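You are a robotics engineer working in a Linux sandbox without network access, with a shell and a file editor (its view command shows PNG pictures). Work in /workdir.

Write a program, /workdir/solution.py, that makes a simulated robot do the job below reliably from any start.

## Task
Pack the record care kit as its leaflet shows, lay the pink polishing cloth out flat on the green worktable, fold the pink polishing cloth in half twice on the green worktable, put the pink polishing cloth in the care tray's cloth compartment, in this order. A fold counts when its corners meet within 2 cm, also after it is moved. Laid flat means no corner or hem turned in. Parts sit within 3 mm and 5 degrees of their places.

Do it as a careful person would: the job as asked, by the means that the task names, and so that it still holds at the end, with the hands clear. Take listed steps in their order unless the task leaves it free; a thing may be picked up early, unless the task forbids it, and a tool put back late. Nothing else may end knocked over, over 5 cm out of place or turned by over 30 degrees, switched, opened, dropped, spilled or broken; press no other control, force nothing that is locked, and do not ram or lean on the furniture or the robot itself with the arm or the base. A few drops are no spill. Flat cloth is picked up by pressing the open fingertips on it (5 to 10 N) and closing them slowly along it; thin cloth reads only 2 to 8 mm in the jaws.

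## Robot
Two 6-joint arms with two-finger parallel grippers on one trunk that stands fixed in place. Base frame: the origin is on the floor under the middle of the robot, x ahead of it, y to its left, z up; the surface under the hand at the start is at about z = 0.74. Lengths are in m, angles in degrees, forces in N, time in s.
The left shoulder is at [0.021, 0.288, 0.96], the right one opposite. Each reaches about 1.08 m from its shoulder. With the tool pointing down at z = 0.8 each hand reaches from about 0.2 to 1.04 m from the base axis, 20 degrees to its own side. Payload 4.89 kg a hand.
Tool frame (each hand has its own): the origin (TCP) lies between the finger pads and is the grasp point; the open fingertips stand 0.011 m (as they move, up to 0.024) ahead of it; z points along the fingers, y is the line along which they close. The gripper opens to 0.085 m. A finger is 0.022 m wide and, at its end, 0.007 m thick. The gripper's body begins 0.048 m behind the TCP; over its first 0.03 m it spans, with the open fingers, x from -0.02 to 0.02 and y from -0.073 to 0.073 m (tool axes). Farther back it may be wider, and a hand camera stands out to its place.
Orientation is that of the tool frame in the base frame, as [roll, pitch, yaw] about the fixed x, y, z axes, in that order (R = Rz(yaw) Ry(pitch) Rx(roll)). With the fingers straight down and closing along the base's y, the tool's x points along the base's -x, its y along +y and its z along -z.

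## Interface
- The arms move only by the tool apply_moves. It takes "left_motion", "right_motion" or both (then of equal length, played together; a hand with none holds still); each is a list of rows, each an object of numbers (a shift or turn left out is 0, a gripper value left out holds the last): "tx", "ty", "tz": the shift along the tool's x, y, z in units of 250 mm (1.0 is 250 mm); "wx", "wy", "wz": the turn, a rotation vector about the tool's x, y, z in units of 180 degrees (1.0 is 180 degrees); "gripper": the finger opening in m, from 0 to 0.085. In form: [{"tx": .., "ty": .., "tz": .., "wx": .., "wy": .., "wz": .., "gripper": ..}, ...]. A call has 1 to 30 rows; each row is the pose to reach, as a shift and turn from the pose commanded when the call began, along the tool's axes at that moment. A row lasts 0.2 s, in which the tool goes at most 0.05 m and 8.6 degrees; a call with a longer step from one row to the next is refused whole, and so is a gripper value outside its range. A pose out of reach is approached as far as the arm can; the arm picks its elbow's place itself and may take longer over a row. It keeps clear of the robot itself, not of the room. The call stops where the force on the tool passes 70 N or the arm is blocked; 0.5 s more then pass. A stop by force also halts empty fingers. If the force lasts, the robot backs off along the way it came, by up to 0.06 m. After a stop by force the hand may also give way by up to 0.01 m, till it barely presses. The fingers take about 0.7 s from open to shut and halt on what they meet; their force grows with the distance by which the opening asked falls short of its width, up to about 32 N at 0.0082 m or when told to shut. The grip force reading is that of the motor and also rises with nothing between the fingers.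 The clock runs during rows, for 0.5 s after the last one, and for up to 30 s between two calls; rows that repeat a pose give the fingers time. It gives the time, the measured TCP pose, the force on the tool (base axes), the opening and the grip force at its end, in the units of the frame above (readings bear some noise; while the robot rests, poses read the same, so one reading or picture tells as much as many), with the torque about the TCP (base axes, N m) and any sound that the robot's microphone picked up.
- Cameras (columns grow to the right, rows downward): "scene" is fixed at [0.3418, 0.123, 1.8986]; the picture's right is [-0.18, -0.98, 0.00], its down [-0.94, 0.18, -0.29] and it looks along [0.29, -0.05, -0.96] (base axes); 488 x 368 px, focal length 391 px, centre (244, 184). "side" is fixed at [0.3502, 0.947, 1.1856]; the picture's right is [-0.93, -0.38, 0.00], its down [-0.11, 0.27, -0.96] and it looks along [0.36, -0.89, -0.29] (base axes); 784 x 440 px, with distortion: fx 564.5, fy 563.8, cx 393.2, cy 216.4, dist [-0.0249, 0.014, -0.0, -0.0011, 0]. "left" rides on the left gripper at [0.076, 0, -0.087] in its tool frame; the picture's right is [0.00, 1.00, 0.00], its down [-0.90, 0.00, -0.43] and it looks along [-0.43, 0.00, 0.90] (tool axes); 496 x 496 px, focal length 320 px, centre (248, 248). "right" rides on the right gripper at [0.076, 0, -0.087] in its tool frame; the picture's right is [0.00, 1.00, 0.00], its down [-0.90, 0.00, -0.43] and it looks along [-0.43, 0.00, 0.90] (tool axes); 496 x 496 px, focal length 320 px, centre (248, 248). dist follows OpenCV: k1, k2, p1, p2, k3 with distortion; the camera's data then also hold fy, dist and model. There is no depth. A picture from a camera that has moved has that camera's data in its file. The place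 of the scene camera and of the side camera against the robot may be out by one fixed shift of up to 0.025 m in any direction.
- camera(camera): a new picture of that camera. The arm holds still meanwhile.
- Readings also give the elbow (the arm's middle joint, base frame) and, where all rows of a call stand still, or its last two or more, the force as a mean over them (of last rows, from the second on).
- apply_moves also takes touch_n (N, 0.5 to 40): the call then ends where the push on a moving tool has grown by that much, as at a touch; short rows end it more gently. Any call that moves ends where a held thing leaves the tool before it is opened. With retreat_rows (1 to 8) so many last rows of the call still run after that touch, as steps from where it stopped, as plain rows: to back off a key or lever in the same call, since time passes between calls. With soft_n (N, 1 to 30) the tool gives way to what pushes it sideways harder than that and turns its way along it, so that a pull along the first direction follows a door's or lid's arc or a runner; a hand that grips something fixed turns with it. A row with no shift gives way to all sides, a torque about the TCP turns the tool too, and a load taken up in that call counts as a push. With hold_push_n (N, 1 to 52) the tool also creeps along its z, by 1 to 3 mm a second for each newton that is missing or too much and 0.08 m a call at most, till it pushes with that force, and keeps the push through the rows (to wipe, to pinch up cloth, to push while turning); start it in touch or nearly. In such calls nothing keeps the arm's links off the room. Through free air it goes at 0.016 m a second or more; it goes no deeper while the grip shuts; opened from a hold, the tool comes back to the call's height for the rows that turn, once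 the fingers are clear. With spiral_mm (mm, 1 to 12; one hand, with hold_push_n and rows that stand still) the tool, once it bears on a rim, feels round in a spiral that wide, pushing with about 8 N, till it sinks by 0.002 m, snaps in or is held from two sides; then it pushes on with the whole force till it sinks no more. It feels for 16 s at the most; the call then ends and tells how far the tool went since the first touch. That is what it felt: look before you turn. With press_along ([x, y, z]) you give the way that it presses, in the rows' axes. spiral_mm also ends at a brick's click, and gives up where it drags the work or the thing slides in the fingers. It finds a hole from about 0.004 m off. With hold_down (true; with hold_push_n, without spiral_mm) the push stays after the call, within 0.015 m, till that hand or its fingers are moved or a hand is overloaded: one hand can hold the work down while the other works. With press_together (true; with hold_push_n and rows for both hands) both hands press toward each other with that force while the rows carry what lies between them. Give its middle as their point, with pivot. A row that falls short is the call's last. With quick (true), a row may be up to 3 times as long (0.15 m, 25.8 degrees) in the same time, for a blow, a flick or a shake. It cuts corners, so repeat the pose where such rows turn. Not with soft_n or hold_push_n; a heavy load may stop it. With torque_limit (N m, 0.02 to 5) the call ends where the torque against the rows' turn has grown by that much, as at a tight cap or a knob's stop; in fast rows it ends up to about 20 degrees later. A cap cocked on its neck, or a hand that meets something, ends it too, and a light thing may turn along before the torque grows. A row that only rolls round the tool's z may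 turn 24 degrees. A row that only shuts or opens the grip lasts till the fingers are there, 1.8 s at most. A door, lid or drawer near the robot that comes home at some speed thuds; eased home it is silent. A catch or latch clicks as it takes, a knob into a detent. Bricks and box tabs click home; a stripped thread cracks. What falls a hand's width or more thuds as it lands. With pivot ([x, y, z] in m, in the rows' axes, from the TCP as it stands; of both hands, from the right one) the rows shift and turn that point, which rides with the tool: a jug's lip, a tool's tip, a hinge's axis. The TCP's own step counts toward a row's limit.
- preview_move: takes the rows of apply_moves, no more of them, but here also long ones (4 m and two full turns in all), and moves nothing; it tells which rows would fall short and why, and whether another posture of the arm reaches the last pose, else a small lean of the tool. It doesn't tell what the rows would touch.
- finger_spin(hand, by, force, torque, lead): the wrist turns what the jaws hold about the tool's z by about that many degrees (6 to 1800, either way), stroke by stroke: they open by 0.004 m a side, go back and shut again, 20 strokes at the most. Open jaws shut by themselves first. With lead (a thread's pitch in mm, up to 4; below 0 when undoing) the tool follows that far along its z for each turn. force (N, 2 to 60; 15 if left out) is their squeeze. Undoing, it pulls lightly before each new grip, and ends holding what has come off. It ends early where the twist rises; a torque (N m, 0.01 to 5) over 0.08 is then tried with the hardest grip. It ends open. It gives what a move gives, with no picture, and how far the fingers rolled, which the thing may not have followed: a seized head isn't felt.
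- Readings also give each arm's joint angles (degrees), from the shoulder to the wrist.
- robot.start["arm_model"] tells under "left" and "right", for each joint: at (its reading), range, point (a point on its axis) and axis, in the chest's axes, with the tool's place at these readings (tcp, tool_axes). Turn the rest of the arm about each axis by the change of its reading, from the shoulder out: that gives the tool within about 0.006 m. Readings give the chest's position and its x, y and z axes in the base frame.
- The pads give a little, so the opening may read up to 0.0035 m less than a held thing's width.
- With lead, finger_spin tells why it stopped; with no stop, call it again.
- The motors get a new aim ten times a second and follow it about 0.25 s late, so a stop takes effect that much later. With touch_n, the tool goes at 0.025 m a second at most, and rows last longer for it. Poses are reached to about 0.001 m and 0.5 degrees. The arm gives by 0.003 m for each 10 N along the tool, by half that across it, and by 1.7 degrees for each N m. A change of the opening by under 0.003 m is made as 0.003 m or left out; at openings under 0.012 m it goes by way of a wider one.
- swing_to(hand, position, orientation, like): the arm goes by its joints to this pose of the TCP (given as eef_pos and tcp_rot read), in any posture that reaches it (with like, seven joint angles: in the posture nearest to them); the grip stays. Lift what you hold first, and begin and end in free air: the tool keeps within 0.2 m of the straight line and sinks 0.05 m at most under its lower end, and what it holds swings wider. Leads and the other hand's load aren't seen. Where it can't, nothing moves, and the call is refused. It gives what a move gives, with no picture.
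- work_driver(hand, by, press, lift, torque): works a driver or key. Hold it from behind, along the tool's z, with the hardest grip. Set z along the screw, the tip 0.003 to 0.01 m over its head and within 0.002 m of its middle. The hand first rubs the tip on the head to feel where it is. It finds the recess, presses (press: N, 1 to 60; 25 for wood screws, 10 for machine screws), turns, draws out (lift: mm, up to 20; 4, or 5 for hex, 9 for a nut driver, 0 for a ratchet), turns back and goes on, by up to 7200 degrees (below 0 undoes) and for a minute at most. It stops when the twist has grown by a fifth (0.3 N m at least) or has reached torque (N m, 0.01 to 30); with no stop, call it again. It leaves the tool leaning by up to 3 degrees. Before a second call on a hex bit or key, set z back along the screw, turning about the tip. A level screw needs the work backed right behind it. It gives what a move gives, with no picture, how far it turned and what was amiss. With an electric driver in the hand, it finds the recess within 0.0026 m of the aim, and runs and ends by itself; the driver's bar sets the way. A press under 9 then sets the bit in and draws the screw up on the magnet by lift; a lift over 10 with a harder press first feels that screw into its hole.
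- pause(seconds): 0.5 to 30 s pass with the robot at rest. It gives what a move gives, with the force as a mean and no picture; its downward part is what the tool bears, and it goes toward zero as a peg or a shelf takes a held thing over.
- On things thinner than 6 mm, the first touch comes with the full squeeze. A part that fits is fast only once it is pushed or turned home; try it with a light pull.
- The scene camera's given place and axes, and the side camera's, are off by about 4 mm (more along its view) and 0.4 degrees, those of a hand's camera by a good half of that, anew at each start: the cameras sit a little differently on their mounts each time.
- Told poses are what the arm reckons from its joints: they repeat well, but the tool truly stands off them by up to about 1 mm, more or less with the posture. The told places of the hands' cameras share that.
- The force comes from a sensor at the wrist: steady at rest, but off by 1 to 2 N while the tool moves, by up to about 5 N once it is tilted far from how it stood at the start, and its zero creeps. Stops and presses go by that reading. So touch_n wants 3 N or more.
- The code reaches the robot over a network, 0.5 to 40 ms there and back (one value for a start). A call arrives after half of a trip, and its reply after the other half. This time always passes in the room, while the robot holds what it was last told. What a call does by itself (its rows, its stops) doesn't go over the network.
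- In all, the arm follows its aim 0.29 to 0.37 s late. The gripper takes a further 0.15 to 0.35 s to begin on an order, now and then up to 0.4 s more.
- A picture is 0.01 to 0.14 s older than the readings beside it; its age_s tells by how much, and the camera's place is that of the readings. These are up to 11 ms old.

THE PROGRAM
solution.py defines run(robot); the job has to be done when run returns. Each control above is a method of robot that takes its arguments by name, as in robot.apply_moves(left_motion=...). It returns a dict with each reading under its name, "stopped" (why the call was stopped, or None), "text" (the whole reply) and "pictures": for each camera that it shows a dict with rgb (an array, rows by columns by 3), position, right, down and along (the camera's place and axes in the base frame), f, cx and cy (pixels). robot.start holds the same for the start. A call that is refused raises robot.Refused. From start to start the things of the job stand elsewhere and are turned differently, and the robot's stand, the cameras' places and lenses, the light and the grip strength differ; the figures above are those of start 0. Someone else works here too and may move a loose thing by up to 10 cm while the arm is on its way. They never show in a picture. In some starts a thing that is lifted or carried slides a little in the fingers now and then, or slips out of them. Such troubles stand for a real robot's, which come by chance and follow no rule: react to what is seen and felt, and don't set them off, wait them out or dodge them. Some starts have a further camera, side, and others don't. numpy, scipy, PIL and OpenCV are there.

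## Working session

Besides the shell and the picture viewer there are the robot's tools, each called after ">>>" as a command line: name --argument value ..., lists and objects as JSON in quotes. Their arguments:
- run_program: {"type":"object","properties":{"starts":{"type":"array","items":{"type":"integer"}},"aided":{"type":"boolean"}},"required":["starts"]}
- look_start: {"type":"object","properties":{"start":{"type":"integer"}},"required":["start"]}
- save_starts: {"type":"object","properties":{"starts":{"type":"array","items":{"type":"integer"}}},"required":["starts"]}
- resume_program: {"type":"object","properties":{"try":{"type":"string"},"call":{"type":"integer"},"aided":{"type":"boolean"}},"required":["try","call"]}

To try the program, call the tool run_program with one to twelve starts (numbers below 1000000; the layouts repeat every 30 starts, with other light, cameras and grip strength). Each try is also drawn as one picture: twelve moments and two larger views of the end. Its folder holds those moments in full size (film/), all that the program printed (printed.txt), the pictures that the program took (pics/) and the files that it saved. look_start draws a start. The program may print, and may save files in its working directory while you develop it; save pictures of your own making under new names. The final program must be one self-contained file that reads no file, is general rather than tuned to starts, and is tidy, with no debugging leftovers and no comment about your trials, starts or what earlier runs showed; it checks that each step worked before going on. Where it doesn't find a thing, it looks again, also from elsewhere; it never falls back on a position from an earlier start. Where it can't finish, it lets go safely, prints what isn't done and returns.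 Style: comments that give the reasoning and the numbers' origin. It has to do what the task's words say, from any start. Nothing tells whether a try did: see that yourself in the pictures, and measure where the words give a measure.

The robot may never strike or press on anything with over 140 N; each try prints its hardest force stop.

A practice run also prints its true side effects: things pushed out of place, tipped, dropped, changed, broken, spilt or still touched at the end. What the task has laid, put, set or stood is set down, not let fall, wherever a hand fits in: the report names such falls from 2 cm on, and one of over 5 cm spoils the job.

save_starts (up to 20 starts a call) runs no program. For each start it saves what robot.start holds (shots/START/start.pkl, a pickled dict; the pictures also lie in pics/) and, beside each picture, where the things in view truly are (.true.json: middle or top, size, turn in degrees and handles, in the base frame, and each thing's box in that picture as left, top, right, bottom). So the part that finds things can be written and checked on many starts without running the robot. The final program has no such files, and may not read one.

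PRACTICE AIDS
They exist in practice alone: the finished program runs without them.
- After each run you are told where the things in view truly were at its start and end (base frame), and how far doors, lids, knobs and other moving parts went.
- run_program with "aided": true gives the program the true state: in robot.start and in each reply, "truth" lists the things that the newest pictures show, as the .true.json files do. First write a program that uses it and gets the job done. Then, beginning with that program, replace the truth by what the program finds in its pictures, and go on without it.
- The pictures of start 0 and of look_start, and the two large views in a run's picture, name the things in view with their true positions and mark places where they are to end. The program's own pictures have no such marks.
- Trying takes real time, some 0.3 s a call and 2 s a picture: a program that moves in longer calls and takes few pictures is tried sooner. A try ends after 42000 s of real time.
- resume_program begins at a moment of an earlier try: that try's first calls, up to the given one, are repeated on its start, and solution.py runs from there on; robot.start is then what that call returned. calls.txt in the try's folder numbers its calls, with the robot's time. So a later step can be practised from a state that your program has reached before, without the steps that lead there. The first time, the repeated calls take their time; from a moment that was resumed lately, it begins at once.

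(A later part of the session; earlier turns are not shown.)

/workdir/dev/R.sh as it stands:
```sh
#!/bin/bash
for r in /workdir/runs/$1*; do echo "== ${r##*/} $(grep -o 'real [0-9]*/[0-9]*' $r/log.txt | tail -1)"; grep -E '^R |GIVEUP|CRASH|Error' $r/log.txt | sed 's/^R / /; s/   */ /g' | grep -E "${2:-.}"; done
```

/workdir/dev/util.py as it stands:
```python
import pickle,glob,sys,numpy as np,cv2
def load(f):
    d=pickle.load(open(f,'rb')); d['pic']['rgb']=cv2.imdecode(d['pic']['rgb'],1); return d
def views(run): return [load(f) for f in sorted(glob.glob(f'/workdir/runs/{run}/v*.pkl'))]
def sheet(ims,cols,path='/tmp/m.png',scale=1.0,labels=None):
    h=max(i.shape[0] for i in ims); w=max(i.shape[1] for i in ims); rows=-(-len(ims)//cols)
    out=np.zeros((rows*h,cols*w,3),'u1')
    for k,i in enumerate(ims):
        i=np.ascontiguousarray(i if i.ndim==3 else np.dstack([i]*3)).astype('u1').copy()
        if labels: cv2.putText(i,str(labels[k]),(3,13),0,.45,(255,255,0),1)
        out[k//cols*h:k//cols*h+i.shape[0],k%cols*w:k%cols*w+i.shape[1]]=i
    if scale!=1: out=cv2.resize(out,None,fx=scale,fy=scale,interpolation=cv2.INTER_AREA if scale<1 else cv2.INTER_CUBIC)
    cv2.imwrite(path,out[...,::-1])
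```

>>> run_program --starts '[421,451,883,913,94,124,96,126,110,140,123,351]' --aided true

```text
start 421: the program ran to its end; ended at 290 s after 178 calls; force stops 0; side effects: none; picture: runs/061_start421/film.png
truly, at the start (base frame, m): record care tray middle [0.677, -0.2, 0.761], turned -90.0 degrees; blue cleaner bottle middle [0.556, 0.121, 0.788], turned 67.0 degrees; orange cleaner bottle middle [0.53, -0.385, 0.776], turned -93.0 degrees; yellow stylus brush middle [0.53, -0.082, 0.774], turned -90.0 degrees; silver record weight middle [0.446, -0.027, 0.768], turned 152.0 degrees; black stylus scale middle [0.465, -0.365, 0.76], turned -84.0 degrees; walnut record brush middle [0.461, -0.23, 0.765], turned -104.0 degrees; green bubble level middle [0.478, -0.118, 0.76], turned -64.0 degrees; brass spindle adapter middle [0.53, -0.31, 0.765], turned -88.0 degrees; red stylus box middle [0.53, -0.148, 0.762], turned -85.0 degrees; purple stylus gel pot middle [0.533, -0.232, 0.762], turned -95.0 degrees; pink polishing cloth middle [0.75, 0.341, 0.758], its own corners [[0.761, 0.466, 0.76], [0.75, 0.364, 0.741], [0.83, 0.269, 0.741], [0.659, 0.336, 0.741]], 32% lying open; green worktable top [0.72, -0.18, 0.74], turned -90.0 degrees; care tray's cloth compartment top [0.677, -0.079, 0.755], turned -90.0 degrees; beige work board middle [0.605, -0.2, 0.744], turned -90.0 degrees
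truly, at the end (base frame, m): record care tray middle [0.677, -0.2, 0.761], turned -90.0 degrees; blue cleaner bottle middle [0.735, -0.254, 0.802], turned 84.0 degrees; orange cleaner bottle middle [0.53, -0.385, 0.776], turned -93.0 degrees; yellow stylus brush middle [0.53, -0.082, 0.774], turned -90.0 degrees; silver record weight middle [0.674, -0.264, 0.774], turned 146.0 degrees; black stylus scale middle [0.465, -0.365, 0.76], turned -84.0 degrees; walnut record brush middle [0.461, -0.23, 0.765], turned -104.0 degrees; green bubble level middle [0.478, -0.118, 0.76], turned -64.0 degrees; brass spindle adapter middle [0.53, -0.31, 0.765], turned -88.0 degrees; red stylus box middle [0.53, -0.148, 0.762], turned -85.0 degrees; purple stylus gel pot middle [0.533, -0.232, 0.762], turned -95.0 degrees; pink polishing cloth middle [0.678, -0.07, 0.762], its own corners [[0.612, -0.015, 0.757], [0.621, -0.013, 0.758], [0.654, 0.006, 0.775], [0.619, -0.009, 0.756]], 27% lying open; green worktable top [0.72, -0.18, 0.74], turned -90.0 degrees; care tray's cloth compartment top [0.677, -0.079, 0.755], turned -90.0 degrees; beige work board middle [0.605, -0.2, 0.744], turned -90.0 degrees

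start 451: the program ran to its end; ended at 293 s after 178 calls; force stops 0; side effects: none; picture: runs/061_start451/film.png
truly, at the start (base frame, m): record care tray middle [0.677, -0.2, 0.761], turned -90.0 degrees; blue cleaner bottle middle [0.556, 0.121, 0.788], turned 67.0 degrees; orange cleaner bottle middle [0.53, -0.385, 0.776], turned -93.0 degrees; yellow stylus brush middle [0.53, -0.082, 0.774], turned -90.0 degrees; silver record weight middle [0.446, -0.027, 0.768], turned 152.0 degrees; black stylus scale middle [0.465, -0.365, 0.76], turned -84.0 degrees; walnut record brush middle [0.461, -0.23, 0.765], turned -104.0 degrees; green bubble level middle [0.478, -0.118, 0.76], turned -64.0 degrees; brass spindle adapter middle [0.53, -0.31, 0.765], turned -88.0 degrees; red stylus box middle [0.53, -0.148, 0.762], turned -85.0 degrees; purple stylus gel pot middle [0.533, -0.232, 0.762], turned -95.0 degrees; pink polishing cloth middle [0.75, 0.341, 0.758], its own corners [[0.761, 0.466, 0.76], [0.75, 0.364, 0.741], [0.83, 0.269, 0.741], [0.659, 0.336, 0.741]], 32% lying open; green worktable top [0.72, -0.18, 0.74], turned -90.0 degrees; care tray's cloth compartment top [0.677, -0.079, 0.755], turned -90.0 degrees; beige work board middle [0.605, -0.2, 0.744], turned -90.0 degrees
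truly, at the end (base frame, m): record care tray middle [0.677, -0.2, 0.761], turned -90.0 degrees; blue cleaner bottle middle [0.735, -0.254, 0.802], turned 85.0 degrees; orange cleaner bottle middle [0.53, -0.385, 0.776], turned -93.0 degrees; yellow stylus brush middle [0.53, -0.082, 0.774], turned -90.0 degrees; silver record weight middle [0.675, -0.265, 0.774], turned 158.0 degrees; black stylus scale middle [0.465, -0.365, 0.76], turned -84.0 degrees; walnut record brush middle [0.461, -0.23, 0.765], turned -104.0 degrees; green bubble level middle [0.478, -0.118, 0.76], turned -64.0 degrees; brass spindle adapter middle [0.53, -0.31, 0.765], turned -88.0 degrees; red stylus box middle [0.53, -0.148, 0.762], turned -85.0 degrees; purple stylus gel pot middle [0.533, -0.232, 0.762], turned -95.0 degrees; pink polishing cloth middle [0.685, -0.062, 0.761], its own corners [[0.614, -0.01, 0.757], [0.655, 0.01, 0.786], [0.653, 0.012, 0.782], [0.617, -0.012, 0.756]], 29% lying open; green worktable top [0.72, -0.18, 0.74], turned -90.0 degrees; care tray's cloth compartment top [0.677, -0.079, 0.755], turned -90.0 degrees; beige work board middle [0.605, -0.2, 0.744], turned -90.0 degrees

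start 883: the program ran to its end; ended at 266 s after 173 calls; force stops 0; side effects: none; picture: runs/061_start883/film.png
truly, at the start (base frame, m): record care tray middle [0.627, -0.25, 0.761], turned -90.0 degrees; blue cleaner bottle middle [0.515, 0.021, 0.788], turned 137.0 degrees; orange cleaner bottle middle [0.491, -0.442, 0.776], turned -176.0 degrees; yellow stylus brush middle [0.48, -0.132, 0.774], turned -90.0 degrees; silver record weight middle [0.389, -0.107, 0.768], turned 170.0 degrees; black stylus scale middle [0.408, -0.485, 0.756], turned 180.0 degrees; walnut record brush middle [0.415, -0.29, 0.765], turned -94.0 degrees; green bubble level middle [0.392, -0.18, 0.76], turned 19.0 degrees; brass spindle adapter middle [0.48, -0.36, 0.765], turned -88.0 degrees; red stylus box middle [0.493, -0.195, 0.762], turned -111.0 degrees; purple stylus gel pot middle [0.487, -0.292, 0.762], turned 122.0 degrees; pink polishing cloth middle [0.679, 0.285, 0.757], its own corners [[0.685, 0.403, 0.741], [0.703, 0.303, 0.741], [0.764, 0.22, 0.741], [0.58, 0.271, 0.741]], 33% lying open; green worktable top [0.67, -0.23, 0.74], turned -90.0 degrees; care tray's cloth compartment top [0.627, -0.129, 0.755], turned -90.0 degrees; beige work board middle [0.555, -0.25, 0.744], turned -90.0 degrees
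truly, at the end (base frame, m): record care tray middle [0.627, -0.25, 0.761], turned -90.0 degrees; blue cleaner bottle middle [0.685, -0.305, 0.802], turned 150.0 degrees; orange cleaner bottle middle [0.491, -0.442, 0.776], turned -176.0 degrees; yellow stylus brush middle [0.48, -0.132, 0.774], turned -90.0 degrees; silver record weight middle [0.625, -0.315, 0.774], turned 170.0 degrees; black stylus scale middle [0.408, -0.485, 0.756], turned 180.0 degrees; walnut record brush middle [0.415, -0.29, 0.765], turned -94.0 degrees; green bubble level middle [0.392, -0.18, 0.76], turned 19.0 degrees; brass spindle adapter middle [0.48, -0.36, 0.765], turned -88.0 degrees; red stylus box middle [0.493, -0.195, 0.762], turned -111.0 degrees; purple stylus gel pot middle [0.487, -0.292, 0.762], turned 122.0 degrees; pink polishing cloth middle [0.63, -0.117, 0.762], its own corners [[0.539, -0.087, 0.756], [0.586, -0.05, 0.764], [0.62, -0.035, 0.786], [0.587, -0.049, 0.758]], 31% lying open; green worktable top [0.67, -0.23, 0.74], turned -90.0 degrees; care tray's cloth compartment top [0.627, -0.129, 0.755], turned -90.0 degrees; beige work board middle [0.555, -0.25, 0.744], turned -90.0 degrees

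start 913: the program ran to its end; ended at 282 s after 190 calls; force stops 0; side effects: none; picture: runs/061_start913/film.png
truly, at the start (base frame, m): record care tray middle [0.627, -0.25, 0.761], turned -90.0 degrees; blue cleaner bottle middle [0.515, 0.021, 0.788], turned 137.0 degrees; orange cleaner bottle middle [0.491, -0.442, 0.776], turned -176.0 degrees; yellow stylus brush middle [0.48, -0.132, 0.774], turned -90.0 degrees; silver record weight middle [0.389, -0.107, 0.768], turned 170.0 degrees; black stylus scale middle [0.408, -0.485, 0.756], turned 180.0 degrees; walnut record brush middle [0.415, -0.29, 0.765], turned -94.0 degrees; green bubble level middle [0.392, -0.18, 0.76], turned 19.0 degrees; brass spindle adapter middle [0.48, -0.36, 0.765], turned -88.0 degrees; red stylus box middle [0.493, -0.195, 0.762], turned -111.0 degrees; purple stylus gel pot middle [0.487, -0.292, 0.762], turned 122.0 degrees; pink polishing cloth middle [0.679, 0.285, 0.757], its own corners [[0.685, 0.403, 0.741], [0.703, 0.303, 0.741], [0.764, 0.22, 0.741], [0.58, 0.271, 0.741]], 33% lying open; green worktable top [0.67, -0.23, 0.74], turned -90.0 degrees; care tray's cloth compartment top [0.627, -0.129, 0.755], turned -90.0 degrees; beige work board middle [0.555, -0.25, 0.744], turned -90.0 degrees
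truly, at the end (base frame, m): record care tray middle [0.627, -0.25, 0.761], turned -90.0 degrees; blue cleaner bottle middle [0.685, -0.304, 0.802], turned 150.0 degrees; orange cleaner bottle middle [0.491, -0.442, 0.776], turned -176.0 degrees; yellow stylus brush middle [0.48, -0.132, 0.774], turned -90.0 degrees; silver record weight middle [0.625, -0.315, 0.774], turned 173.0 degrees; black stylus scale middle [0.408, -0.485, 0.756], turned 180.0 degrees; walnut record brush middle [0.415, -0.29, 0.765], turned -94.0 degrees; green bubble level middle [0.392, -0.18, 0.76], turned 19.0 degrees; brass spindle adapter middle [0.48, -0.36, 0.765], turned -88.0 degrees; red stylus box middle [0.493, -0.195, 0.762], turned -111.0 degrees; purple stylus gel pot middle [0.487, -0.292, 0.762], turned 122.0 degrees; pink polishing cloth middle [0.64, -0.118, 0.762], its own corners [[0.582, -0.07, 0.763], [0.599, -0.06, 0.764], [0.611, -0.033, 0.787], [0.596, -0.047, 0.772]], 28% lying open; green worktable top [0.67, -0.23, 0.74], turned -90.0 degrees; care tray's cloth compartment top [0.627, -0.129, 0.755], turned -90.0 degrees; beige work board middle [0.555, -0.25, 0.744], turned -90.0 degrees

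start 94: the program ran to its end; ended at 324 s after 198 calls; force stops 0; side effects: none; picture: runs/061_start94/film.png
truly, at the start (base frame, m): record care tray middle [0.577, -0.1, 0.761], turned -90.0 degrees; blue cleaner bottle middle [0.485, 0.237, 0.788], turned -55.0 degrees; orange cleaner bottle middle [0.413, -0.261, 0.776], turned 101.0 degrees; yellow stylus brush middle [0.451, 0.046, 0.774], turned -112.0 degrees; silver record weight middle [0.374, 0.078, 0.768], turned -70.0 degrees; black stylus scale middle [0.377, -0.341, 0.756], turned 30.0 degrees; walnut record brush middle [0.365, -0.14, 0.765], turned -94.0 degrees; green bubble level middle [0.363, 0.001, 0.76], turned 169.0 degrees; brass spindle adapter middle [0.43, -0.21, 0.765], turned -88.0 degrees; red stylus box middle [0.436, 0.002, 0.762], turned -5.0 degrees; purple stylus gel pot middle [0.433, -0.132, 0.762], turned -95.0 degrees; pink polishing cloth middle [0.644, 0.416, 0.759], its own corners [[0.619, 0.539, 0.753], [0.625, 0.436, 0.741], [0.741, 0.332, 0.741], [0.545, 0.4, 0.741]], 36% lying open; green worktable top [0.62, -0.08, 0.74], turned -90.0 degrees; care tray's cloth compartment top [0.577, 0.021, 0.755], turned -90.0 degrees; beige work board middle [0.505, -0.1, 0.744], turned -90.0 degrees; box leaflet middle [0.995, -0.53, 0.975], turned -90.0 degrees
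truly, at the end (base frame, m): record care tray middle [0.577, -0.1, 0.761], turned -90.0 degrees; blue cleaner bottle middle [0.635, -0.155, 0.802], turned -44.0 degrees; orange cleaner bottle middle [0.413, -0.261, 0.776], turned 101.0 degrees; yellow stylus brush middle [0.451, 0.046, 0.774], turned -112.0 degrees; silver record weight middle [0.575, -0.164, 0.774], turned -65.0 degrees; black stylus scale middle [0.377, -0.341, 0.756], turned 30.0 degrees; walnut record brush middle [0.365, -0.14, 0.765], turned -94.0 degrees; green bubble level middle [0.363, 0.001, 0.76], turned 169.0 degrees; brass spindle adapter middle [0.43, -0.21, 0.765], turned -88.0 degrees; red stylus box middle [0.436, 0.002, 0.762], turned -5.0 degrees; purple stylus gel pot middle [0.433, -0.132, 0.762], turned -95.0 degrees; pink polishing cloth middle [0.583, 0.035, 0.76], its own corners [[0.526, 0.098, 0.756], [0.536, 0.074, 0.764], [0.541, 0.108, 0.779], [0.53, 0.103, 0.773]], 28% lying open; green worktable top [0.62, -0.08, 0.74], turned -90.0 degrees; care tray's cloth compartment top [0.577, 0.021, 0.755], turned -90.0 degrees; beige work board middle [0.505, -0.1, 0.744], turned -90.0 degrees

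start 124: the program ran to its end; ended at 329 s after 211 calls; force stops 0; side effects: none; picture: runs/061_start124/film.png
truly, at the start (base frame, m): record care tray middle [0.577, -0.1, 0.761], turned -90.0 degrees; blue cleaner bottle middle [0.485, 0.237, 0.788], turned -55.0 degrees; orange cleaner bottle middle [0.413, -0.261, 0.776], turned 101.0 degrees; yellow stylus brush middle [0.451, 0.046, 0.774], turned -112.0 degrees; silver record weight middle [0.374, 0.078, 0.768], turned -70.0 degrees; black stylus scale middle [0.377, -0.341, 0.756], turned 30.0 degrees; walnut record brush middle [0.365, -0.14, 0.765], turned -94.0 degrees; green bubble level middle [0.363, 0.001, 0.76], turned 169.0 degrees; brass spindle adapter middle [0.43, -0.21, 0.765], turned -88.0 degrees; red stylus box middle [0.436, 0.002, 0.762], turned -5.0 degrees; purple stylus gel pot middle [0.433, -0.132, 0.762], turned -95.0 degrees; pink polishing cloth middle [0.644, 0.416, 0.759], its own corners [[0.619, 0.539, 0.753], [0.625, 0.436, 0.741], [0.741, 0.332, 0.741], [0.545, 0.4, 0.741]], 36% lying open; green worktable top [0.62, -0.08, 0.74], turned -90.0 degrees; care tray's cloth compartment top [0.577, 0.021, 0.755], turned -90.0 degrees; care kit leaflet middle [0.995, 0.37, 0.975], turned -90.0 degrees; beige work board middle [0.505, -0.1, 0.744], turned -90.0 degrees
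truly, at the end (base frame, m): record care tray middle [0.577, -0.1, 0.761], turned -90.0 degrees; blue cleaner bottle middle [0.635, -0.155, 0.802], turned -38.0 degrees; orange cleaner bottle middle [0.413, -0.261, 0.776], turned 101.0 degrees; yellow stylus brush middle [0.451, 0.046, 0.774], turned -112.0 degrees; silver record weight middle [0.575, -0.165, 0.774], turned -74.0 degrees; black stylus scale middle [0.377, -0.341, 0.756], turned 30.0 degrees; walnut record brush middle [0.365, -0.14, 0.765], turned -94.0 degrees; green bubble level middle [0.363, 0.001, 0.76], turned 169.0 degrees; brass spindle adapter middle [0.43, -0.21, 0.765], turned -88.0 degrees; red stylus box middle [0.436, 0.002, 0.762], turned -5.0 degrees; purple stylus gel pot middle [0.433, -0.132, 0.762], turned -95.0 degrees; pink polishing cloth middle [0.578, 0.036, 0.759], its own corners [[0.52, 0.091, 0.77], [0.531, 0.103, 0.77], [0.524, 0.103, 0.77], [0.519, 0.09, 0.758]], 26% lying open; green worktable top [0.62, -0.08, 0.74], turned -90.0 degrees; care tray's cloth compartment top [0.577, 0.021, 0.755], turned -90.0 degrees; beige work board middle [0.505, -0.1, 0.744], turned -90.0 degrees

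start 96: the program ran to its end; ended at 330 s after 201 calls; force stops 0; side effects: none; picture: runs/061_start96/film.png
truly, at the start (base frame, m): record care tray middle [0.527, -0.2, 0.761], turned -90.0 degrees; blue cleaner bottle middle [0.425, 0.087, 0.788], turned -117.0 degrees; orange cleaner bottle middle [0.399, -0.375, 0.776], turned 25.0 degrees; yellow stylus brush middle [0.393, -0.072, 0.774], turned 57.0 degrees; silver record weight middle [0.288, -0.02, 0.768], turned -77.0 degrees; black stylus scale middle [0.307, -0.431, 0.758], turned 145.0 degrees; walnut record brush middle [0.315, -0.24, 0.765], turned -94.0 degrees; green bubble level middle [0.319, -0.142, 0.76], turned -110.0 degrees; brass spindle adapter middle [0.38, -0.31, 0.765], turned -88.0 degrees; red stylus box middle [0.38, -0.148, 0.762], turned -85.0 degrees; purple stylus gel pot middle [0.383, -0.232, 0.762], turned -95.0 degrees; pink polishing cloth middle [0.646, 0.368, 0.757], its own corners [[0.667, 0.485, 0.741], [0.661, 0.384, 0.741], [0.722, 0.296, 0.741], [0.547, 0.36, 0.741]], 33% lying open; green worktable top [0.57, -0.18, 0.74], turned -90.0 degrees; care tray's cloth compartment top [0.527, -0.079, 0.755], turned -90.0 degrees; care kit leaflet middle [0.95, 0.257, 0.975], turned -91.0 degrees; beige work board middle [0.455, -0.2, 0.744], turned -90.0 degrees
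truly, at the end (base frame, m): record care tray middle [0.527, -0.2, 0.761], turned -90.0 degrees; blue cleaner bottle middle [0.585, -0.255, 0.802], turned -105.0 degrees; orange cleaner bottle middle [0.399, -0.375, 0.776], turned 25.0 degrees; yellow stylus brush middle [0.393, -0.072, 0.774], turned 58.0 degrees; silver record weight middle [0.525, -0.266, 0.774], turned -75.0 degrees; black stylus scale middle [0.307, -0.431, 0.758], turned 145.0 degrees; walnut record brush middle [0.315, -0.24, 0.765], turned -94.0 degrees; green bubble level middle [0.319, -0.142, 0.76], turned -110.0 degrees; brass spindle adapter middle [0.38, -0.31, 0.765], turned -88.0 degrees; red stylus box middle [0.38, -0.148, 0.762], turned -85.0 degrees; purple stylus gel pot middle [0.383, -0.232, 0.762], turned -95.0 degrees; pink polishing cloth middle [0.534, -0.067, 0.761], its own corners [[0.445, -0.04, 0.756], [0.506, 0.001, 0.784], [0.489, 0.005, 0.775], [0.479, -0.007, 0.756]], 30% lying open; green worktable top [0.57, -0.18, 0.74], turned -90.0 degrees; care tray's cloth compartment top [0.527, -0.079, 0.755], turned -90.0 degrees; beige work board middle [0.455, -0.2, 0.744], turned -90.0 degrees

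start 126: the program ran to its end; ended at 363 s after 228 calls; force stops 0; side effects: none; picture: runs/061_start126/film.png
truly, at the start (base frame, m): record care tray middle [0.527, -0.2, 0.761], turned -90.0 degrees; blue cleaner bottle middle [0.425, 0.088, 0.788], turned -117.0 degrees; orange cleaner bottle middle [0.399, -0.375, 0.776], turned 25.0 degrees; yellow stylus brush middle [0.393, -0.072, 0.774], turned 57.0 degrees; silver record weight middle [0.288, -0.02, 0.768], turned -77.0 degrees; black stylus scale middle [0.308, -0.431, 0.758], turned 145.0 degrees; walnut record brush middle [0.315, -0.24, 0.765], turned -94.0 degrees; green bubble level middle [0.319, -0.142, 0.76], turned -110.0 degrees; brass spindle adapter middle [0.38, -0.31, 0.765], turned -88.0 degrees; red stylus box middle [0.38, -0.148, 0.762], turned -85.0 degrees; purple stylus gel pot middle [0.383, -0.232, 0.762], turned -95.0 degrees; pink polishing cloth middle [0.646, 0.368, 0.757], its own corners [[0.666, 0.485, 0.741], [0.661, 0.384, 0.741], [0.722, 0.297, 0.741], [0.547, 0.36, 0.741]], 33% lying open; green worktable top [0.57, -0.18, 0.74], turned -90.0 degrees; care tray's cloth compartment top [0.527, -0.079, 0.755], turned -90.0 degrees; care kit leaflet middle [0.95, 0.257, 0.975], turned -91.0 degrees; beige work board middle [0.455, -0.2, 0.744], turned -90.0 degrees
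truly, at the end (base frame, m): record care tray middle [0.527, -0.2, 0.761], turned -90.0 degrees; blue cleaner bottle middle [0.585, -0.255, 0.802], turned -108.0 degrees; orange cleaner bottle middle [0.399, -0.375, 0.776], turned 25.0 degrees; yellow stylus brush middle [0.393, -0.072, 0.774], turned 58.0 degrees; silver record weight middle [0.525, -0.265, 0.774], turned -71.0 degrees; black stylus scale middle [0.308, -0.431, 0.758], turned 145.0 degrees; walnut record brush middle [0.315, -0.24, 0.765], turned -94.0 degrees; green bubble level middle [0.319, -0.142, 0.76], turned -110.0 degrees; brass spindle adapter middle [0.38, -0.31, 0.765], turned -88.0 degrees; red stylus box middle [0.38, -0.148, 0.762], turned -85.0 degrees; purple stylus gel pot middle [0.383, -0.232, 0.762], turned -95.0 degrees; pink polishing cloth middle [0.545, -0.063, 0.764], its own corners [[0.504, 0.003, 0.763], [0.497, -0.008, 0.76], [0.529, 0.005, 0.787], [0.513, 0.007, 0.782]], 23% lying open; green worktable top [0.57, -0.18, 0.74], turned -90.0 degrees; care tray's cloth compartment top [0.527, -0.079, 0.755], turned -90.0 degrees; beige work board middle [0.455, -0.2, 0.744], turned -90.0 degrees

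start 110: the program ran to its end; ended at 89 s after 122 calls; force stops 0; side effects: none; picture: runs/061_start110/film.png
truly, at the start (base frame, m): record care tray middle [0.725, -0.209, 0.761], turned -91.0 degrees; blue cleaner bottle middle [0.6, 0.126, 0.788], turned 55.0 degrees; orange cleaner bottle middle [0.575, -0.392, 0.776], turned -94.0 degrees; yellow stylus brush middle [0.579, -0.089, 0.774], turned -91.0 degrees; silver record weight middle [0.489, -0.014, 0.768], turned -150.0 degrees; black stylus scale middle [0.51, -0.371, 0.76], turned -85.0 degrees; walnut record brush middle [0.512, -0.246, 0.765], turned -95.0 degrees; green bubble level middle [0.541, -0.084, 0.76], turned 0.0 degrees; brass spindle adapter middle [0.572, -0.33, 0.765], turned 54.0 degrees; red stylus box middle [0.578, -0.155, 0.762], turned -86.0 degrees; purple stylus gel pot middle [0.58, -0.239, 0.762], turned -96.0 degrees; pink polishing cloth middle [0.768, 0.384, 0.759], its own corners [[0.81, 0.499, 0.742], [0.799, 0.394, 0.741], [0.84, 0.309, 0.741], [0.671, 0.383, 0.741]], 31% lying open; green worktable top [0.77, -0.18, 0.74], turned -90.0 degrees; care tray's cloth compartment top [0.726, -0.088, 0.755], turned -91.0 degrees; beige work board middle [0.653, -0.208, 0.744], turned -91.0 degrees
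truly, at the end (base frame, m): record care tray middle [0.725, -0.209, 0.761], turned -91.0 degrees; blue cleaner bottle middle [0.639, 0.124, 0.758], turned 79.0 degrees; orange cleaner bottle middle [0.575, -0.392, 0.776], turned -94.0 degrees; yellow stylus brush middle [0.579, -0.089, 0.774], turned -91.0 degrees; silver record weight middle [0.722, -0.273, 0.774], turned -145.0 degrees; black stylus scale middle [0.51, -0.371, 0.76], turned -85.0 degrees; walnut record brush middle [0.512, -0.246, 0.765], turned -95.0 degrees; green bubble level middle [0.541, -0.084, 0.76], turned 0.0 degrees; brass spindle adapter middle [0.572, -0.33, 0.765], turned 54.0 degrees; red stylus box middle [0.578, -0.155, 0.762], turned -86.0 degrees; purple stylus gel pot middle [0.58, -0.239, 0.762], turned -96.0 degrees; pink polishing cloth middle [0.768, 0.384, 0.759], its own corners [[0.81, 0.499, 0.742], [0.799, 0.394, 0.741], [0.84, 0.309, 0.741], [0.671, 0.383, 0.741]], 31% lying open; green worktable top [0.77, -0.18, 0.74], turned -90.0 degrees; care tray's cloth compartment top [0.726, -0.088, 0.755], turned -91.0 degrees; beige work board middle [0.653, -0.208, 0.744], turned -91.0 degrees

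start 140: the program ran to its end; ended at 344 s after 219 calls; force stops 0; side effects: none; picture: runs/061_start140/film.png
truly, at the start (base frame, m): record care tray middle [0.725, -0.209, 0.761], turned -91.0 degrees; blue cleaner bottle middle [0.599, 0.126, 0.788], turned 55.0 degrees; orange cleaner bottle middle [0.575, -0.392, 0.776], turned -94.0 degrees; yellow stylus brush middle [0.579, -0.089, 0.774], turned -91.0 degrees; silver record weight middle [0.489, -0.014, 0.768], turned -150.0 degrees; black stylus scale middle [0.511, -0.371, 0.76], turned -85.0 degrees; walnut record brush middle [0.512, -0.246, 0.765], turned -95.0 degrees; green bubble level middle [0.541, -0.083, 0.76], turned 0.0 degrees; brass spindle adapter middle [0.572, -0.33, 0.765], turned 54.0 degrees; red stylus box middle [0.578, -0.155, 0.762], turned -86.0 degrees; purple stylus gel pot middle [0.58, -0.239, 0.762], turned -96.0 degrees; pink polishing cloth middle [0.768, 0.384, 0.759], its own corners [[0.809, 0.499, 0.742], [0.799, 0.394, 0.741], [0.84, 0.31, 0.741], [0.671, 0.383, 0.741]], 31% lying open; green worktable top [0.77, -0.18, 0.74], turned -90.0 degrees; care tray's cloth compartment top [0.726, -0.088, 0.755], turned -91.0 degrees; beige work board middle [0.653, -0.208, 0.744], turned -91.0 degrees
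truly, at the end (base frame, m): record care tray middle [0.725, -0.209, 0.761], turned -91.0 degrees; blue cleaner bottle middle [0.782, -0.265, 0.802], turned 69.0 degrees; orange cleaner bottle middle [0.575, -0.392, 0.776], turned -94.0 degrees; yellow stylus brush middle [0.579, -0.089, 0.774], turned -91.0 degrees; silver record weight middle [0.722, -0.274, 0.774], turned -148.0 degrees; black stylus scale middle [0.511, -0.371, 0.76], turned -85.0 degrees; walnut record brush middle [0.512, -0.246, 0.765], turned -95.0 degrees; green bubble level middle [0.541, -0.083, 0.76], turned 0.0 degrees; brass spindle adapter middle [0.572, -0.33, 0.765], turned 54.0 degrees; red stylus box middle [0.578, -0.155, 0.762], turned -86.0 degrees; purple stylus gel pot middle [0.58, -0.239, 0.762], turned -96.0 degrees; pink polishing cloth middle [0.735, -0.077, 0.76], its own corners [[0.654, -0.041, 0.756], [0.695, -0.009, 0.764], [0.72, 0.009, 0.781], [0.687, -0.005, 0.768]], 31% lying open; green worktable top [0.77, -0.18, 0.74], turned -90.0 degrees; care tray's cloth compartment top [0.726, -0.088, 0.755], turned -91.0 degrees; beige work board middle [0.653, -0.208, 0.744], turned -91.0 degrees

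start 123: the program ran to its end; ended at 334 s after 206 calls; force stops 0; side effects: none; picture: runs/061_start123/film.png
truly, at the start (base frame, m): record care tray middle [0.677, -0.15, 0.761], turned -90.0 degrees; blue cleaner bottle middle [0.611, 0.141, 0.788], turned 48.0 degrees; orange cleaner bottle middle [0.53, -0.335, 0.776], turned -93.0 degrees; yellow stylus brush middle [0.53, -0.068, 0.774], turned -18.0 degrees; silver record weight middle [0.502, 0.06, 0.768], turned 12.0 degrees; black stylus scale middle [0.461, -0.389, 0.757], turned 47.0 degrees; walnut record brush middle [0.465, -0.19, 0.765], turned -94.0 degrees; green bubble level middle [0.489, -0.051, 0.76], turned -180.0 degrees; brass spindle adapter middle [0.529, -0.281, 0.765], turned -137.0 degrees; red stylus box middle [0.527, -0.126, 0.762], turned 167.0 degrees; purple stylus gel pot middle [0.533, -0.182, 0.762], turned -95.0 degrees; pink polishing cloth middle [0.74, 0.424, 0.757], its own corners [[0.738, 0.53, 0.741], [0.739, 0.445, 0.741], [0.821, 0.36, 0.741], [0.644, 0.418, 0.741]], 32% lying open; green worktable top [0.72, -0.13, 0.74], turned -90.0 degrees; care tray's cloth compartment top [0.677, -0.029, 0.755], turned -90.0 degrees; beige work board middle [0.605, -0.15, 0.744], turned -90.0 degrees
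truly, at the end (base frame, m): record care tray middle [0.677, -0.15, 0.761], turned -90.0 degrees; blue cleaner bottle middle [0.735, -0.205, 0.802], turned 61.0 degrees; orange cleaner bottle middle [0.53, -0.335, 0.776], turned -93.0 degrees; yellow stylus brush middle [0.53, -0.068, 0.774], turned -18.0 degrees; silver record weight middle [0.676, -0.214, 0.774], turned 14.0 degrees; black stylus scale middle [0.461, -0.389, 0.757], turned 47.0 degrees; walnut record brush middle [0.465, -0.19, 0.765], turned -94.0 degrees; green bubble level middle [0.489, -0.051, 0.76], turned -180.0 degrees; brass spindle adapter middle [0.529, -0.281, 0.765], turned -137.0 degrees; red stylus box middle [0.527, -0.126, 0.762], turned 167.0 degrees; purple stylus gel pot middle [0.533, -0.182, 0.762], turned -95.0 degrees; pink polishing cloth middle [0.681, -0.011, 0.761], its own corners [[0.602, 0.017, 0.757], [0.638, 0.051, 0.773], [0.64, 0.065, 0.787], [0.633, 0.053, 0.771]], 30% lying open; green worktable top [0.72, -0.13, 0.74], turned -90.0 degrees; care tray's cloth compartment top [0.677, -0.029, 0.755], turned -90.0 degrees; beige work board middle [0.605, -0.15, 0.744], turned -90.0 degrees

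start 351: the program ran to its end; ended at 318 s after 207 calls; force stops 0; side effects: none; picture: runs/061_start351/film.png
truly, at the start (base frame, m): record care tray middle [0.677, -0.15, 0.761], turned -90.0 degrees; blue cleaner bottle middle [0.475, 0.14, 0.758], turned -178.0 degrees; orange cleaner bottle middle [0.53, -0.335, 0.776], turned -93.0 degrees; yellow stylus brush middle [0.523, -0.01, 0.774], turned -2.0 degrees; silver record weight middle [0.601, 0.123, 0.759], turned 86.0 degrees; black stylus scale middle [0.465, -0.315, 0.76], turned -84.0 degrees; walnut record brush middle [0.465, -0.19, 0.765], turned -94.0 degrees; green bubble level middle [0.418, -0.024, 0.756], turned -60.0 degrees; brass spindle adapter middle [0.53, -0.26, 0.765], turned -88.0 degrees; red stylus box middle [0.53, -0.098, 0.762], turned -85.0 degrees; purple stylus gel pot middle [0.539, -0.174, 0.762], turned -9.0 degrees; pink polishing cloth middle [0.772, 0.362, 0.758], its own corners [[0.782, 0.467, 0.741], [0.788, 0.376, 0.741], [0.846, 0.293, 0.741], [0.676, 0.363, 0.741]], 31% lying open; green worktable top [0.72, -0.13, 0.74], turned -90.0 degrees; care tray's cloth compartment top [0.677, -0.029, 0.755], turned -90.0 degrees; beige work board middle [0.605, -0.15, 0.744], turned -90.0 degrees
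truly, at the end (base frame, m): record care tray middle [0.677, -0.15, 0.761], turned -90.0 degrees; blue cleaner bottle middle [0.735, -0.205, 0.802], turned -150.0 degrees; orange cleaner bottle middle [0.53, -0.335, 0.776], turned -93.0 degrees; yellow stylus brush middle [0.523, -0.01, 0.774], turned -2.0 degrees; silver record weight middle [0.675, -0.215, 0.774], turned 90.0 degrees; black stylus scale middle [0.465, -0.315, 0.76], turned -84.0 degrees; walnut record brush middle [0.465, -0.19, 0.765], turned -94.0 degrees; green bubble level middle [0.418, -0.024, 0.756], turned -60.0 degrees; brass spindle adapter middle [0.53, -0.26, 0.765], turned -88.0 degrees; red stylus box middle [0.53, -0.098, 0.762], turned -85.0 degrees; purple stylus gel pot middle [0.539, -0.174, 0.762], turned -9.0 degrees; pink polishing cloth middle [0.674, -0.014, 0.76], its own corners [[0.614, 0.047, 0.762], [0.625, 0.053, 0.76], [0.618, 0.05, 0.756], [0.616, 0.045, 0.756]], 26% lying open; green worktable top [0.72, -0.13, 0.74], turned -90.0 degrees; care tray's cloth compartment top [0.677, -0.029, 0.755], turned -90.0 degrees; beige work board middle [0.605, -0.15, 0.744], turned -90.0 degrees
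```

```bash
cd /workdir; dev/R.sh 061 | sed 's/ dz [-0-9]* [-0-9]* [-0-9]*//; s/ ok//; s/ |//g'
```

```text
== 061_start110 real 2/109
GIVEUP there is no room to take the blue bottle
== 061_start123 real 1/820
 VAR True False 0.08
 strip far -3 -1 near -2 -0 z 3 1 3 4 top 12 ord 0123
 ironed far -3 -0 near -2 -0 z 3 1 3 4 top 10 ord 0123
 pinch 4.5 2.9 len 4 0 -0 -2 gath 37 35 35 35
 hang al -9 -18 -21 lat -8 -11 -4 top 153 err 31 
 lay old30 al -1 11 -10 lat -3 -7 0 top 32 err 22 
 lay brisk48 al 2 18 -3 lat -6 -7 -1 top 27 err 22 
 lay glide10 al -2 11 -14 lat -3 -7 -1 top 36 err 25 
 lay glide30 al 1 16 -7 lat -3 -8 -2 top 30 err 23 
 lay brisk30 al -0 16 -8 lat -2 -8 -2 top 30 err 25 
 lay glide48 al 2 18 -3 lat -5 -6 -0 top 26 err 22 
 hang al -2 -18 -17 lat -10 -15 -6 top 148 err 35 
 lay glide40 al 2 19 -5 lat -6 -8 -3 top 27 err 24 
 free al 2 18 -5 lat -5 -7 -2 top 18 err 23 spans [133. 147.]
 stowed al 34 48 36 lat -36 -38 -31 top 47 err 68 spans [157. 159.]
== 061_start124 real 1/848
 VAR True True 0.08
 strip far -7 -4 near -7 -0 z 8 3 1 3 top 12 ord 0123
 ironed far -7 -3 near -7 -0 z 8 2 1 3 top 10 ord 0123
 pinch 4.4 3.6 len 3 -5 1 -6 gath 35 33 51 51
 hang al -7 -21 -39 lat -6 1 2 top 153 err 40 
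 lay brisk48 al 2 2 -21 lat -6 -1 2 top 33 err 24 
 lay glide10 al -2 -3 -28 lat -4 -0 4 top 41 err 30 
 lay glide48 al 2 2 -19 lat -6 0 3 top 32 err 22 
 lay brisk30 al -1 -1 -23 lat -4 1 4 top 37 err 25 
 lay old30 al 1 0 -19 lat -4 1 4 top 36 err 21 
 lay glide30 al -1 -1 -20 lat -5 1 3 top 36 err 22 
 hang al -6 -20 -21 lat -5 3 2 top 152 err 22 
 lay glide40 al -0 -1 -19 lat -4 1 4 top 34 err 21 
 free al 0 4 -11 lat -3 2 12 top 27 err 20 spans [134. 138.]
 ironed al 6 9 -6 lat -10 -4 6 top 27 err 20 spans [138. 140.]
 stowed al 12 12 -1 lat -11 -4 1 top 43 err 21 spans [139. 145.]
== 061_start126 real 1/890
 VAR False True 0.08
 strip far 2 -3 near 1 -0 z 2 1 2 4 top 8 ord 1230
 pinch 3.6 3.1 len 2 5 -3 -2 gath 33 28 35 33
 hang al -1 -31 -30 lat -11 -3 1 top 158 err 33 
 lay glide10 al 12 -3 -12 lat -5 3 7 top 37 err 28 
 lay old30 al 16 3 -1 lat -9 1 2 top 33 err 22 
 lay glide48 LOST al 18 5 1 lat -9 3 4 top 55 err 23 
 lay brisk48 LOST al 16 4 0 lat -6 3 4 top 43 err 20 
 lay glide30 al 11 -1 -5 lat -4 4 5 top 32 err 20 
 lay brisk30 al 12 0 -5 lat -4 4 6 top 31 err 21 
 hang al -5 -25 -26 lat -13 -1 -0 top 149 err 32 
 lay glide40 al 16 3 -1 lat -6 3 4 top 28 err 21 
 free al 12 0 -3 lat -7 5 7 top 26 err 22 spans [136. 140.]
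 ironed al 25 15 11 lat -14 -2 0 top 28 err 29 spans [132. 142.]
 stowed al 13 15 11 lat -32 -16 -7 top 48 err 44 spans [135. 140.]
== 061_start140 real 1/840
 VAR True True 0.07
 strip far -6 -2 near -2 -1 z 4 1 3 5 top 12 ord 0123
 ironed far -6 -2 near -3 -1 z 4 1 4 5 top 10 ord 0123
 pinch 4.1 4.8 len 3 -2 2 -2 gath 34 30 14 32
 hang al -11 -26 -22 lat -7 -34 -7 top 153 err 53 
 lay brisk30 al -0 26 -6 lat -5 -28 -5 top 31 err 40 
 lay glide10 al -1 25 -10 lat -4 -28 -2 top 36 err 43 
 lay glide30 al -0 27 -6 lat -5 -31 -4 top 31 err 43 
 lay glide48 al 3 31 -1 lat -7 -32 -5 top 26 err 45 
 lay old30 al 2 27 -6 lat -6 -31 -3 top 32 err 43 
 lay brisk48 al 3 31 -2 lat -8 -33 -5 top 27 err 45 
 hang al -2 -17 -14 lat -10 -40 -5 top 149 err 55 
 lay glide40 al 2 29 -3 lat -8 -34 -4 top 28 err 45 
 free al 2 30 -3 lat -8 -35 -4 top 23 err 46 spans [139. 159.]
 ironed al 4 33 -0 lat -7 -33 -4 top 26 err 47 spans [140. 159.]
 stowed al 32 50 36 lat -41 -66 -33 top 41 err 86 spans [163. 170.]
== 061_start351 real 1/791
 VAR False True 0.08
 strip far -4 -1 near -2 -1 z 2 1 2 3 top 12 ord 0123
 pinch 4.5 3.5 len 3 -1 2 -1 gath 33 32 36 35
 hang al 0 -21 -34 lat -6 -9 -6 top 146 err 36 
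 lay glide48 al 2 2 -3 lat -7 -6 -5 top 25 err 8 
 lay old30 al 1 -1 -7 lat -4 -5 -3 top 31 err 9 
 lay glide30 al 0 -1 -8 lat -3 -5 -2 top 31 err 9 
 lay glide10 al -1 -3 -12 lat -3 -5 -3 top 35 err 13 
 lay brisk48 al 2 1 -5 lat -7 -4 -3 top 26 err 8 
 lay brisk30 al 1 -0 -7 lat -7 -5 -3 top 31 err 9 
 hang al 0 -14 -21 lat -8 -7 -6 top 149 err 24 
 lay glide40 al 3 1 -6 lat -6 -4 -3 top 28 err 9 
 free al 2 0 -7 lat -6 -4 -2 top 29 err 9 spans [133. 137.]
 ironed al 5 3 -3 lat -6 -5 -3 top 27 err 9 spans [134. 136.]
 stowed al 6 3 -2 lat -11 -4 -2 top 50 err 13 spans [137. 137.]
== 061_start421 real 1/776
 VAR False False 0.07
 strip far -5 -2 near -0 -1 z 6 3 1 3 top 14 ord 0123
 pinch 3.4 3.0 len 3 -2 -0 -0 gath 33 33 30 31
 hang al -2 -3 -36 lat -5 -27 -5 top 147 err 40 
 lay glide48 al -0 11 -5 lat -5 -39 1 top 26 err 45 
 lay brisk48 al -0 10 -4 lat -5 -38 -1 top 26 err 41 
 lay old30 al 0 4 -6 lat -7 -52 -15 top 33 err 53 
 lay brisk30 al -2 8 -6 lat -5 -39 -3 top 31 err 41 
 lay glide30 al -1 8 -4 lat -6 -41 -4 top 31 err 43 
 lay glide10 al -2 2 -9 lat -6 -54 -15 top 38 err 54 
 hang al -3 -0 -22 lat -8 -35 -7 top 148 err 39 
 lay glide40 al -1 9 -3 lat -6 -39 -2 top 29 err 42 
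 free al -4 9 -6 lat -4 -41 -3 top 28 err 43 spans [136. 138.]
 stowed al 2 21 6 lat -9 -42 -7 top 42 err 50 spans [145. 149.]
== 061_start451 real 1/755
 VAR False False 0.062
 strip far -4 -3 near 0 0 z 6 4 1 3 top 14 ord 0123
 pinch 10.4 4.8 len 4 -0 -1 -1 gath 18 18 24 29
 hang al 1 -21 -20 lat -16 -10 15 top 146 err 43 
 lay brisk48 al 10 9 -20 lat -17 -13 15 top 39 err 44 
 lay glide48 al 12 10 -19 lat -23 -18 14 top 38 err 48 
 lay glide30 al 12 9 -20 lat -24 -19 12 top 38 err 47 
 lay glide10 al 10 7 -24 lat -24 -19 11 top 38 err 49 
 lay old30 al 14 11 -21 lat -28 -24 12 top 37 err 53 
 lay brisk30 al 13 10 -21 lat -29 -24 15 top 36 err 56 
 hang al -11 -17 -11 lat -30 -24 17 top 148 err 53 
 lay glide40 al 14 13 -19 lat -28 -24 14 top 36 err 53 
 free al 15 13 -19 lat -28 -24 14 top 31 err 54 spans [147. 152.]
 stowed al 20 22 -2 lat -41 -39 -3 top 46 err 54 spans [153. 162.]
== 061_start883 real 1/749
 VAR False True 0.08
 strip far -11 -3 near -5 -2 z 4 2 1 2 top 11 ord 0123
 pinch 3.5 3.1 len 4 -7 2 -3 gath 36 31 34 34
 hang al -11 -36 -28 lat -14 -23 -8 top 157 err 47 
 lay glide30 al -5 10 -7 lat -7 -21 -6 top 32 err 24 
 lay brisk30 al -7 13 -7 lat -7 -20 -7 top 32 err 25 
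 lay brisk48 al -6 16 -5 lat -8 -19 -7 top 25 err 26 
 lay glide48 al -8 16 -4 lat -6 -19 -5 top 25 err 27 
 lay old30 al -4 21 -8 lat -8 -34 -7 top 33 err 40 
 lay glide10 al -4 20 -13 lat -8 -37 -7 top 35 err 45 
 hang al -13 -22 -15 lat -11 -41 -9 top 148 err 58 
 lay glide40 al -3 26 -4 lat -8 -38 -7 top 29 err 46 
 free al -3 26 -5 lat -8 -37 -7 top 27 err 45 spans [141. 156.]
 ironed al -2 29 -1 lat -8 -36 -8 top 29 err 47 spans [145. 156.]
 stowed al 37 52 38 lat -47 -81 -48 top 48 err 101 spans [167. 181.]
== 061_start913 real 1/747
 VAR True True 0.07
 strip far -13 -3 near -7 -1 z 4 2 1 2 top 13 ord 0123
 ironed far -13 -4 near -7 -1 z 4 2 1 2 top 8 ord 0123
 pinch 3.6 4.1 len 4 -9 4 -3 gath 34 29 26 30
 hang al -15 -33 -29 lat -7 -15 -2 top 157 err 41 
 lay glide10 al -7 11 -10 lat -3 -13 -3 top 35 err 24 
 lay old30 al -8 12 -7 lat -3 -12 1 top 31 err 23 
 lay glide30 al -8 13 -5 lat -4 -13 0 top 32 err 24 
 lay brisk30 al -5 12 -6 lat -5 -12 -0 top 31 err 22 
 lay brisk48 al -8 18 -2 lat -4 -15 -1 top 25 err 29 
 lay glide48 al -8 17 -2 lat -4 -15 -0 top 26 err 28 
 hang al -16 -25 -25 lat -6 -20 -1 top 150 err 40 
 lay glide40 al -9 16 -3 lat -3 -13 -0 top 28 err 28 
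 free al -8 16 -3 lat -3 -13 -0 top 29 err 27 spans [135. 142.]
 ironed al -2 25 5 lat -5 -17 -3 top 22 err 30 spans [135. 145.]
 stowed al 10 37 23 lat -17 -29 -14 top 47 err 53 spans [138. 158.]
== 061_start94 real 1/835
 VAR True False 0.08
 strip far 5 -2 near 0 0 z 4 4 2 4 top 6 ord 1230
 ironed far 4 -2 near 0 0 z 4 4 2 4 top 6 ord 1230
 pinch 3.9 3.3 len 1 4 -2 -2 gath 34 36 31 31
 hang al 2 -24 -29 lat -4 -7 -2 top 149 err 36 
 lay brisk48 al 9 8 5 lat -0 -0 3 top 28 err 9 
 lay glide48 al 11 9 7 lat -0 1 1 top 28 err 11 
 lay brisk30 al 9 7 1 lat 1 0 2 top 31 err 10 
 lay old30 al 10 9 3 lat 0 1 0 top 31 err 10 
 lay glide30 al 10 7 2 lat -1 0 0 top 32 err 11 
 lay glide10 al 9 1 -8 lat 1 3 2 top 38 err 18 
 hang al 5 -14 -17 lat -5 1 1 top 149 err 24 
 lay glide40 al 20 7 1 lat -4 2 2 top 29 err 22 
 free al 18 5 -0 lat -4 3 2 top 19 err 21 spans [133. 145.]
 stowed al 34 29 24 lat -5 6 10 top 40 err 37 spans [140. 145.]
== 061_start96 real 1/838
 VAR False True 0.062
 strip far -6 -0 near -3 -0 z 3 1 1 4 top 14 ord 0123
 pinch 3.6 3.6 len 2 -4 1 -2 gath 35 27 30 32
 hang al -4 -21 -26 lat -4 3 14 top 151 err 31 
 lay old30 al 4 0 -17 lat -9 -2 6 top 29 err 26 
 lay brisk48 LOST al 1 1 -18 lat -8 -0 8 top 44 err 25 
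 lay glide48 LOST al 2 0 -17 lat -9 1 9 top 52 err 27 
 lay brisk30 al 3 0 -18 lat -9 0 9 top 28 err 28 
 lay glide10 al 2 -1 -22 lat -10 -2 8 top 26 err 30 
 lay glide30 al 3 0 -18 lat -11 -2 7 top 27 err 28 
 hang al 0 -11 -20 lat -12 -3 7 top 146 err 29 
 lay glide40 al 4 2 -17 lat -11 -3 6 top 27 err 28 
 free al 7 5 -13 lat -11 -2 8 top 28 err 28 spans [135. 139.]
 ironed al -3 1 -9 lat -24 -15 3 top 30 err 29 spans [133. 142.]
 stowed al 41 45 33 lat -61 -44 -34 top 44 err 79 spans [149. 163.]
```

```bash
cd /workdir/dev; python - <<'EOF'
import json,glob,pickle,numpy as np,cv2
from util import sheet
ims=[];lab=[]
for n in range(30):
    T={}
    for f in glob.glob(f'../shots/{n}/pics/*.true.json')+glob.glob(f'../shots/{n}/*.true.json'):
        d=json.load(open(f)); d=d if isinstance(d,list) else d.get('things',d)
        for t in d: T[t['name']]=t
    t=T['green worktable']; c=T.get("care tray's cloth compartment",{})
    if n==0: print({k:v for k,v in t.items()}, list(T))
    print(n,t['top'][:2],t.get('size'),t.get('yaw'),c.get('top',[0,0])[:2],end=' | ')
    if n%3==2: print()
    s=pickle.load(open(f'../shots/{n}/start.pkl','rb'))
    if n%2==0: ims.append(s['pictures']['scene']['rgb']); lab.append(n)
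sheet(ims,4,labels=lab,scale=0.8)
EOF
```

```text
{'name': 'green worktable', 'top': [0.72, -0.18, 0.74], 'size': [1.38, 0.64], 'yaw': -90.0} ['record care tray', 'blue cleaner bottle', 'orange cleaner bottle', 'yellow stylus brush', 'silver record weight', 'black stylus scale', 'walnut record brush', 'green bubble level', 'brass spindle adapter', 'red stylus box', 'purple stylus gel pot', 'pink polishing cloth', 'green worktable', "care tray's cloth compartment", 'beige work board']
0 [0.72, -0.18] [1.38, 0.64] -90.0 [0.677, -0.079] | 1 [0.72, -0.18] [1.38, 0.64] -90.0 [0.677, -0.079] | 2 [0.77, -0.13] [1.38, 0.64] -90.0 [0.727, -0.029] | 
3 [0.72, -0.13] [1.38, 0.64] -90.0 [0.677, -0.029] | 4 [0.62, -0.08] [1.38, 0.64] -90.0 [0.577, 0.021] | 5 [0.62, -0.13] [1.38, 0.64] -90.0 [0.577, -0.029] | 
6 [0.57, -0.18] [1.38, 0.64] -90.0 [0.527, -0.079] | 7 [0.72, -0.08] [1.38, 0.64] -90.0 [0.677, 0.021] | 8 [0.62, -0.18] [1.38, 0.64] -90.0 [0.577, -0.079] | 
9 [0.62, -0.23] [1.38, 0.64] -90.0 [0.577, -0.129] | 10 [0.67, -0.23] [1.38, 0.64] -90.0 [0.627, -0.129] | 11 [0.62, -0.23] [1.38, 0.64] -90.0 [0.577, -0.129] | 
12 [0.57, -0.13] [1.38, 0.64] -90.0 [0.544, -0.33] | 13 [0.67, -0.23] [1.38, 0.64] -90.0 [0.627, -0.129] | 14 [0.62, -0.18] [1.38, 0.64] -90.0 [0.577, -0.079] | 
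15 [0.67, -0.23] [1.38, 0.64] -90.0 [0.626, -0.118] | 16 [0.77, -0.18] [1.38, 0.64] -90.0 [0.727, -0.079] | 17 [0.57, -0.23] [1.38, 0.64] -90.0 [0.527, -0.129] | 
18 [0.62, -0.18] [1.38, 0.64] -90.0 [0.577, -0.079] | 19 [0.67, -0.08] [1.38, 0.64] -90.0 [0.628, 0.027] | 20 [0.77, -0.18] [1.38, 0.64] -90.0 [0.726, -0.088] | 
21 [0.72, -0.13] [1.38, 0.64] -90.0 [0.677, -0.029] | 22 [0.67, -0.18] [1.38, 0.64] -90.0 [0.627, -0.079] | 23 [0.62, -0.28] [1.38, 0.64] -90.0 [0.577, -0.179] | 
24 [0.67, -0.23] [1.38, 0.64] -90.0 [0.627, -0.129] | 25 [0.67, -0.18] [1.38, 0.64] -90.0 [0.627, -0.079] | 26 [0.62, -0.23] [1.38, 0.64] -90.0 [0.577, -0.129] | 
27 [0.67, -0.18] [1.38, 0.64] -90.0 [0.627, -0.079] | 28 [0.67, -0.13] [1.38, 0.64] -90.0 [0.617, -0.442] | 29 [0.62, -0.28] [1.38, 0.64] -90.0 [0.577, -0.179] | 
```

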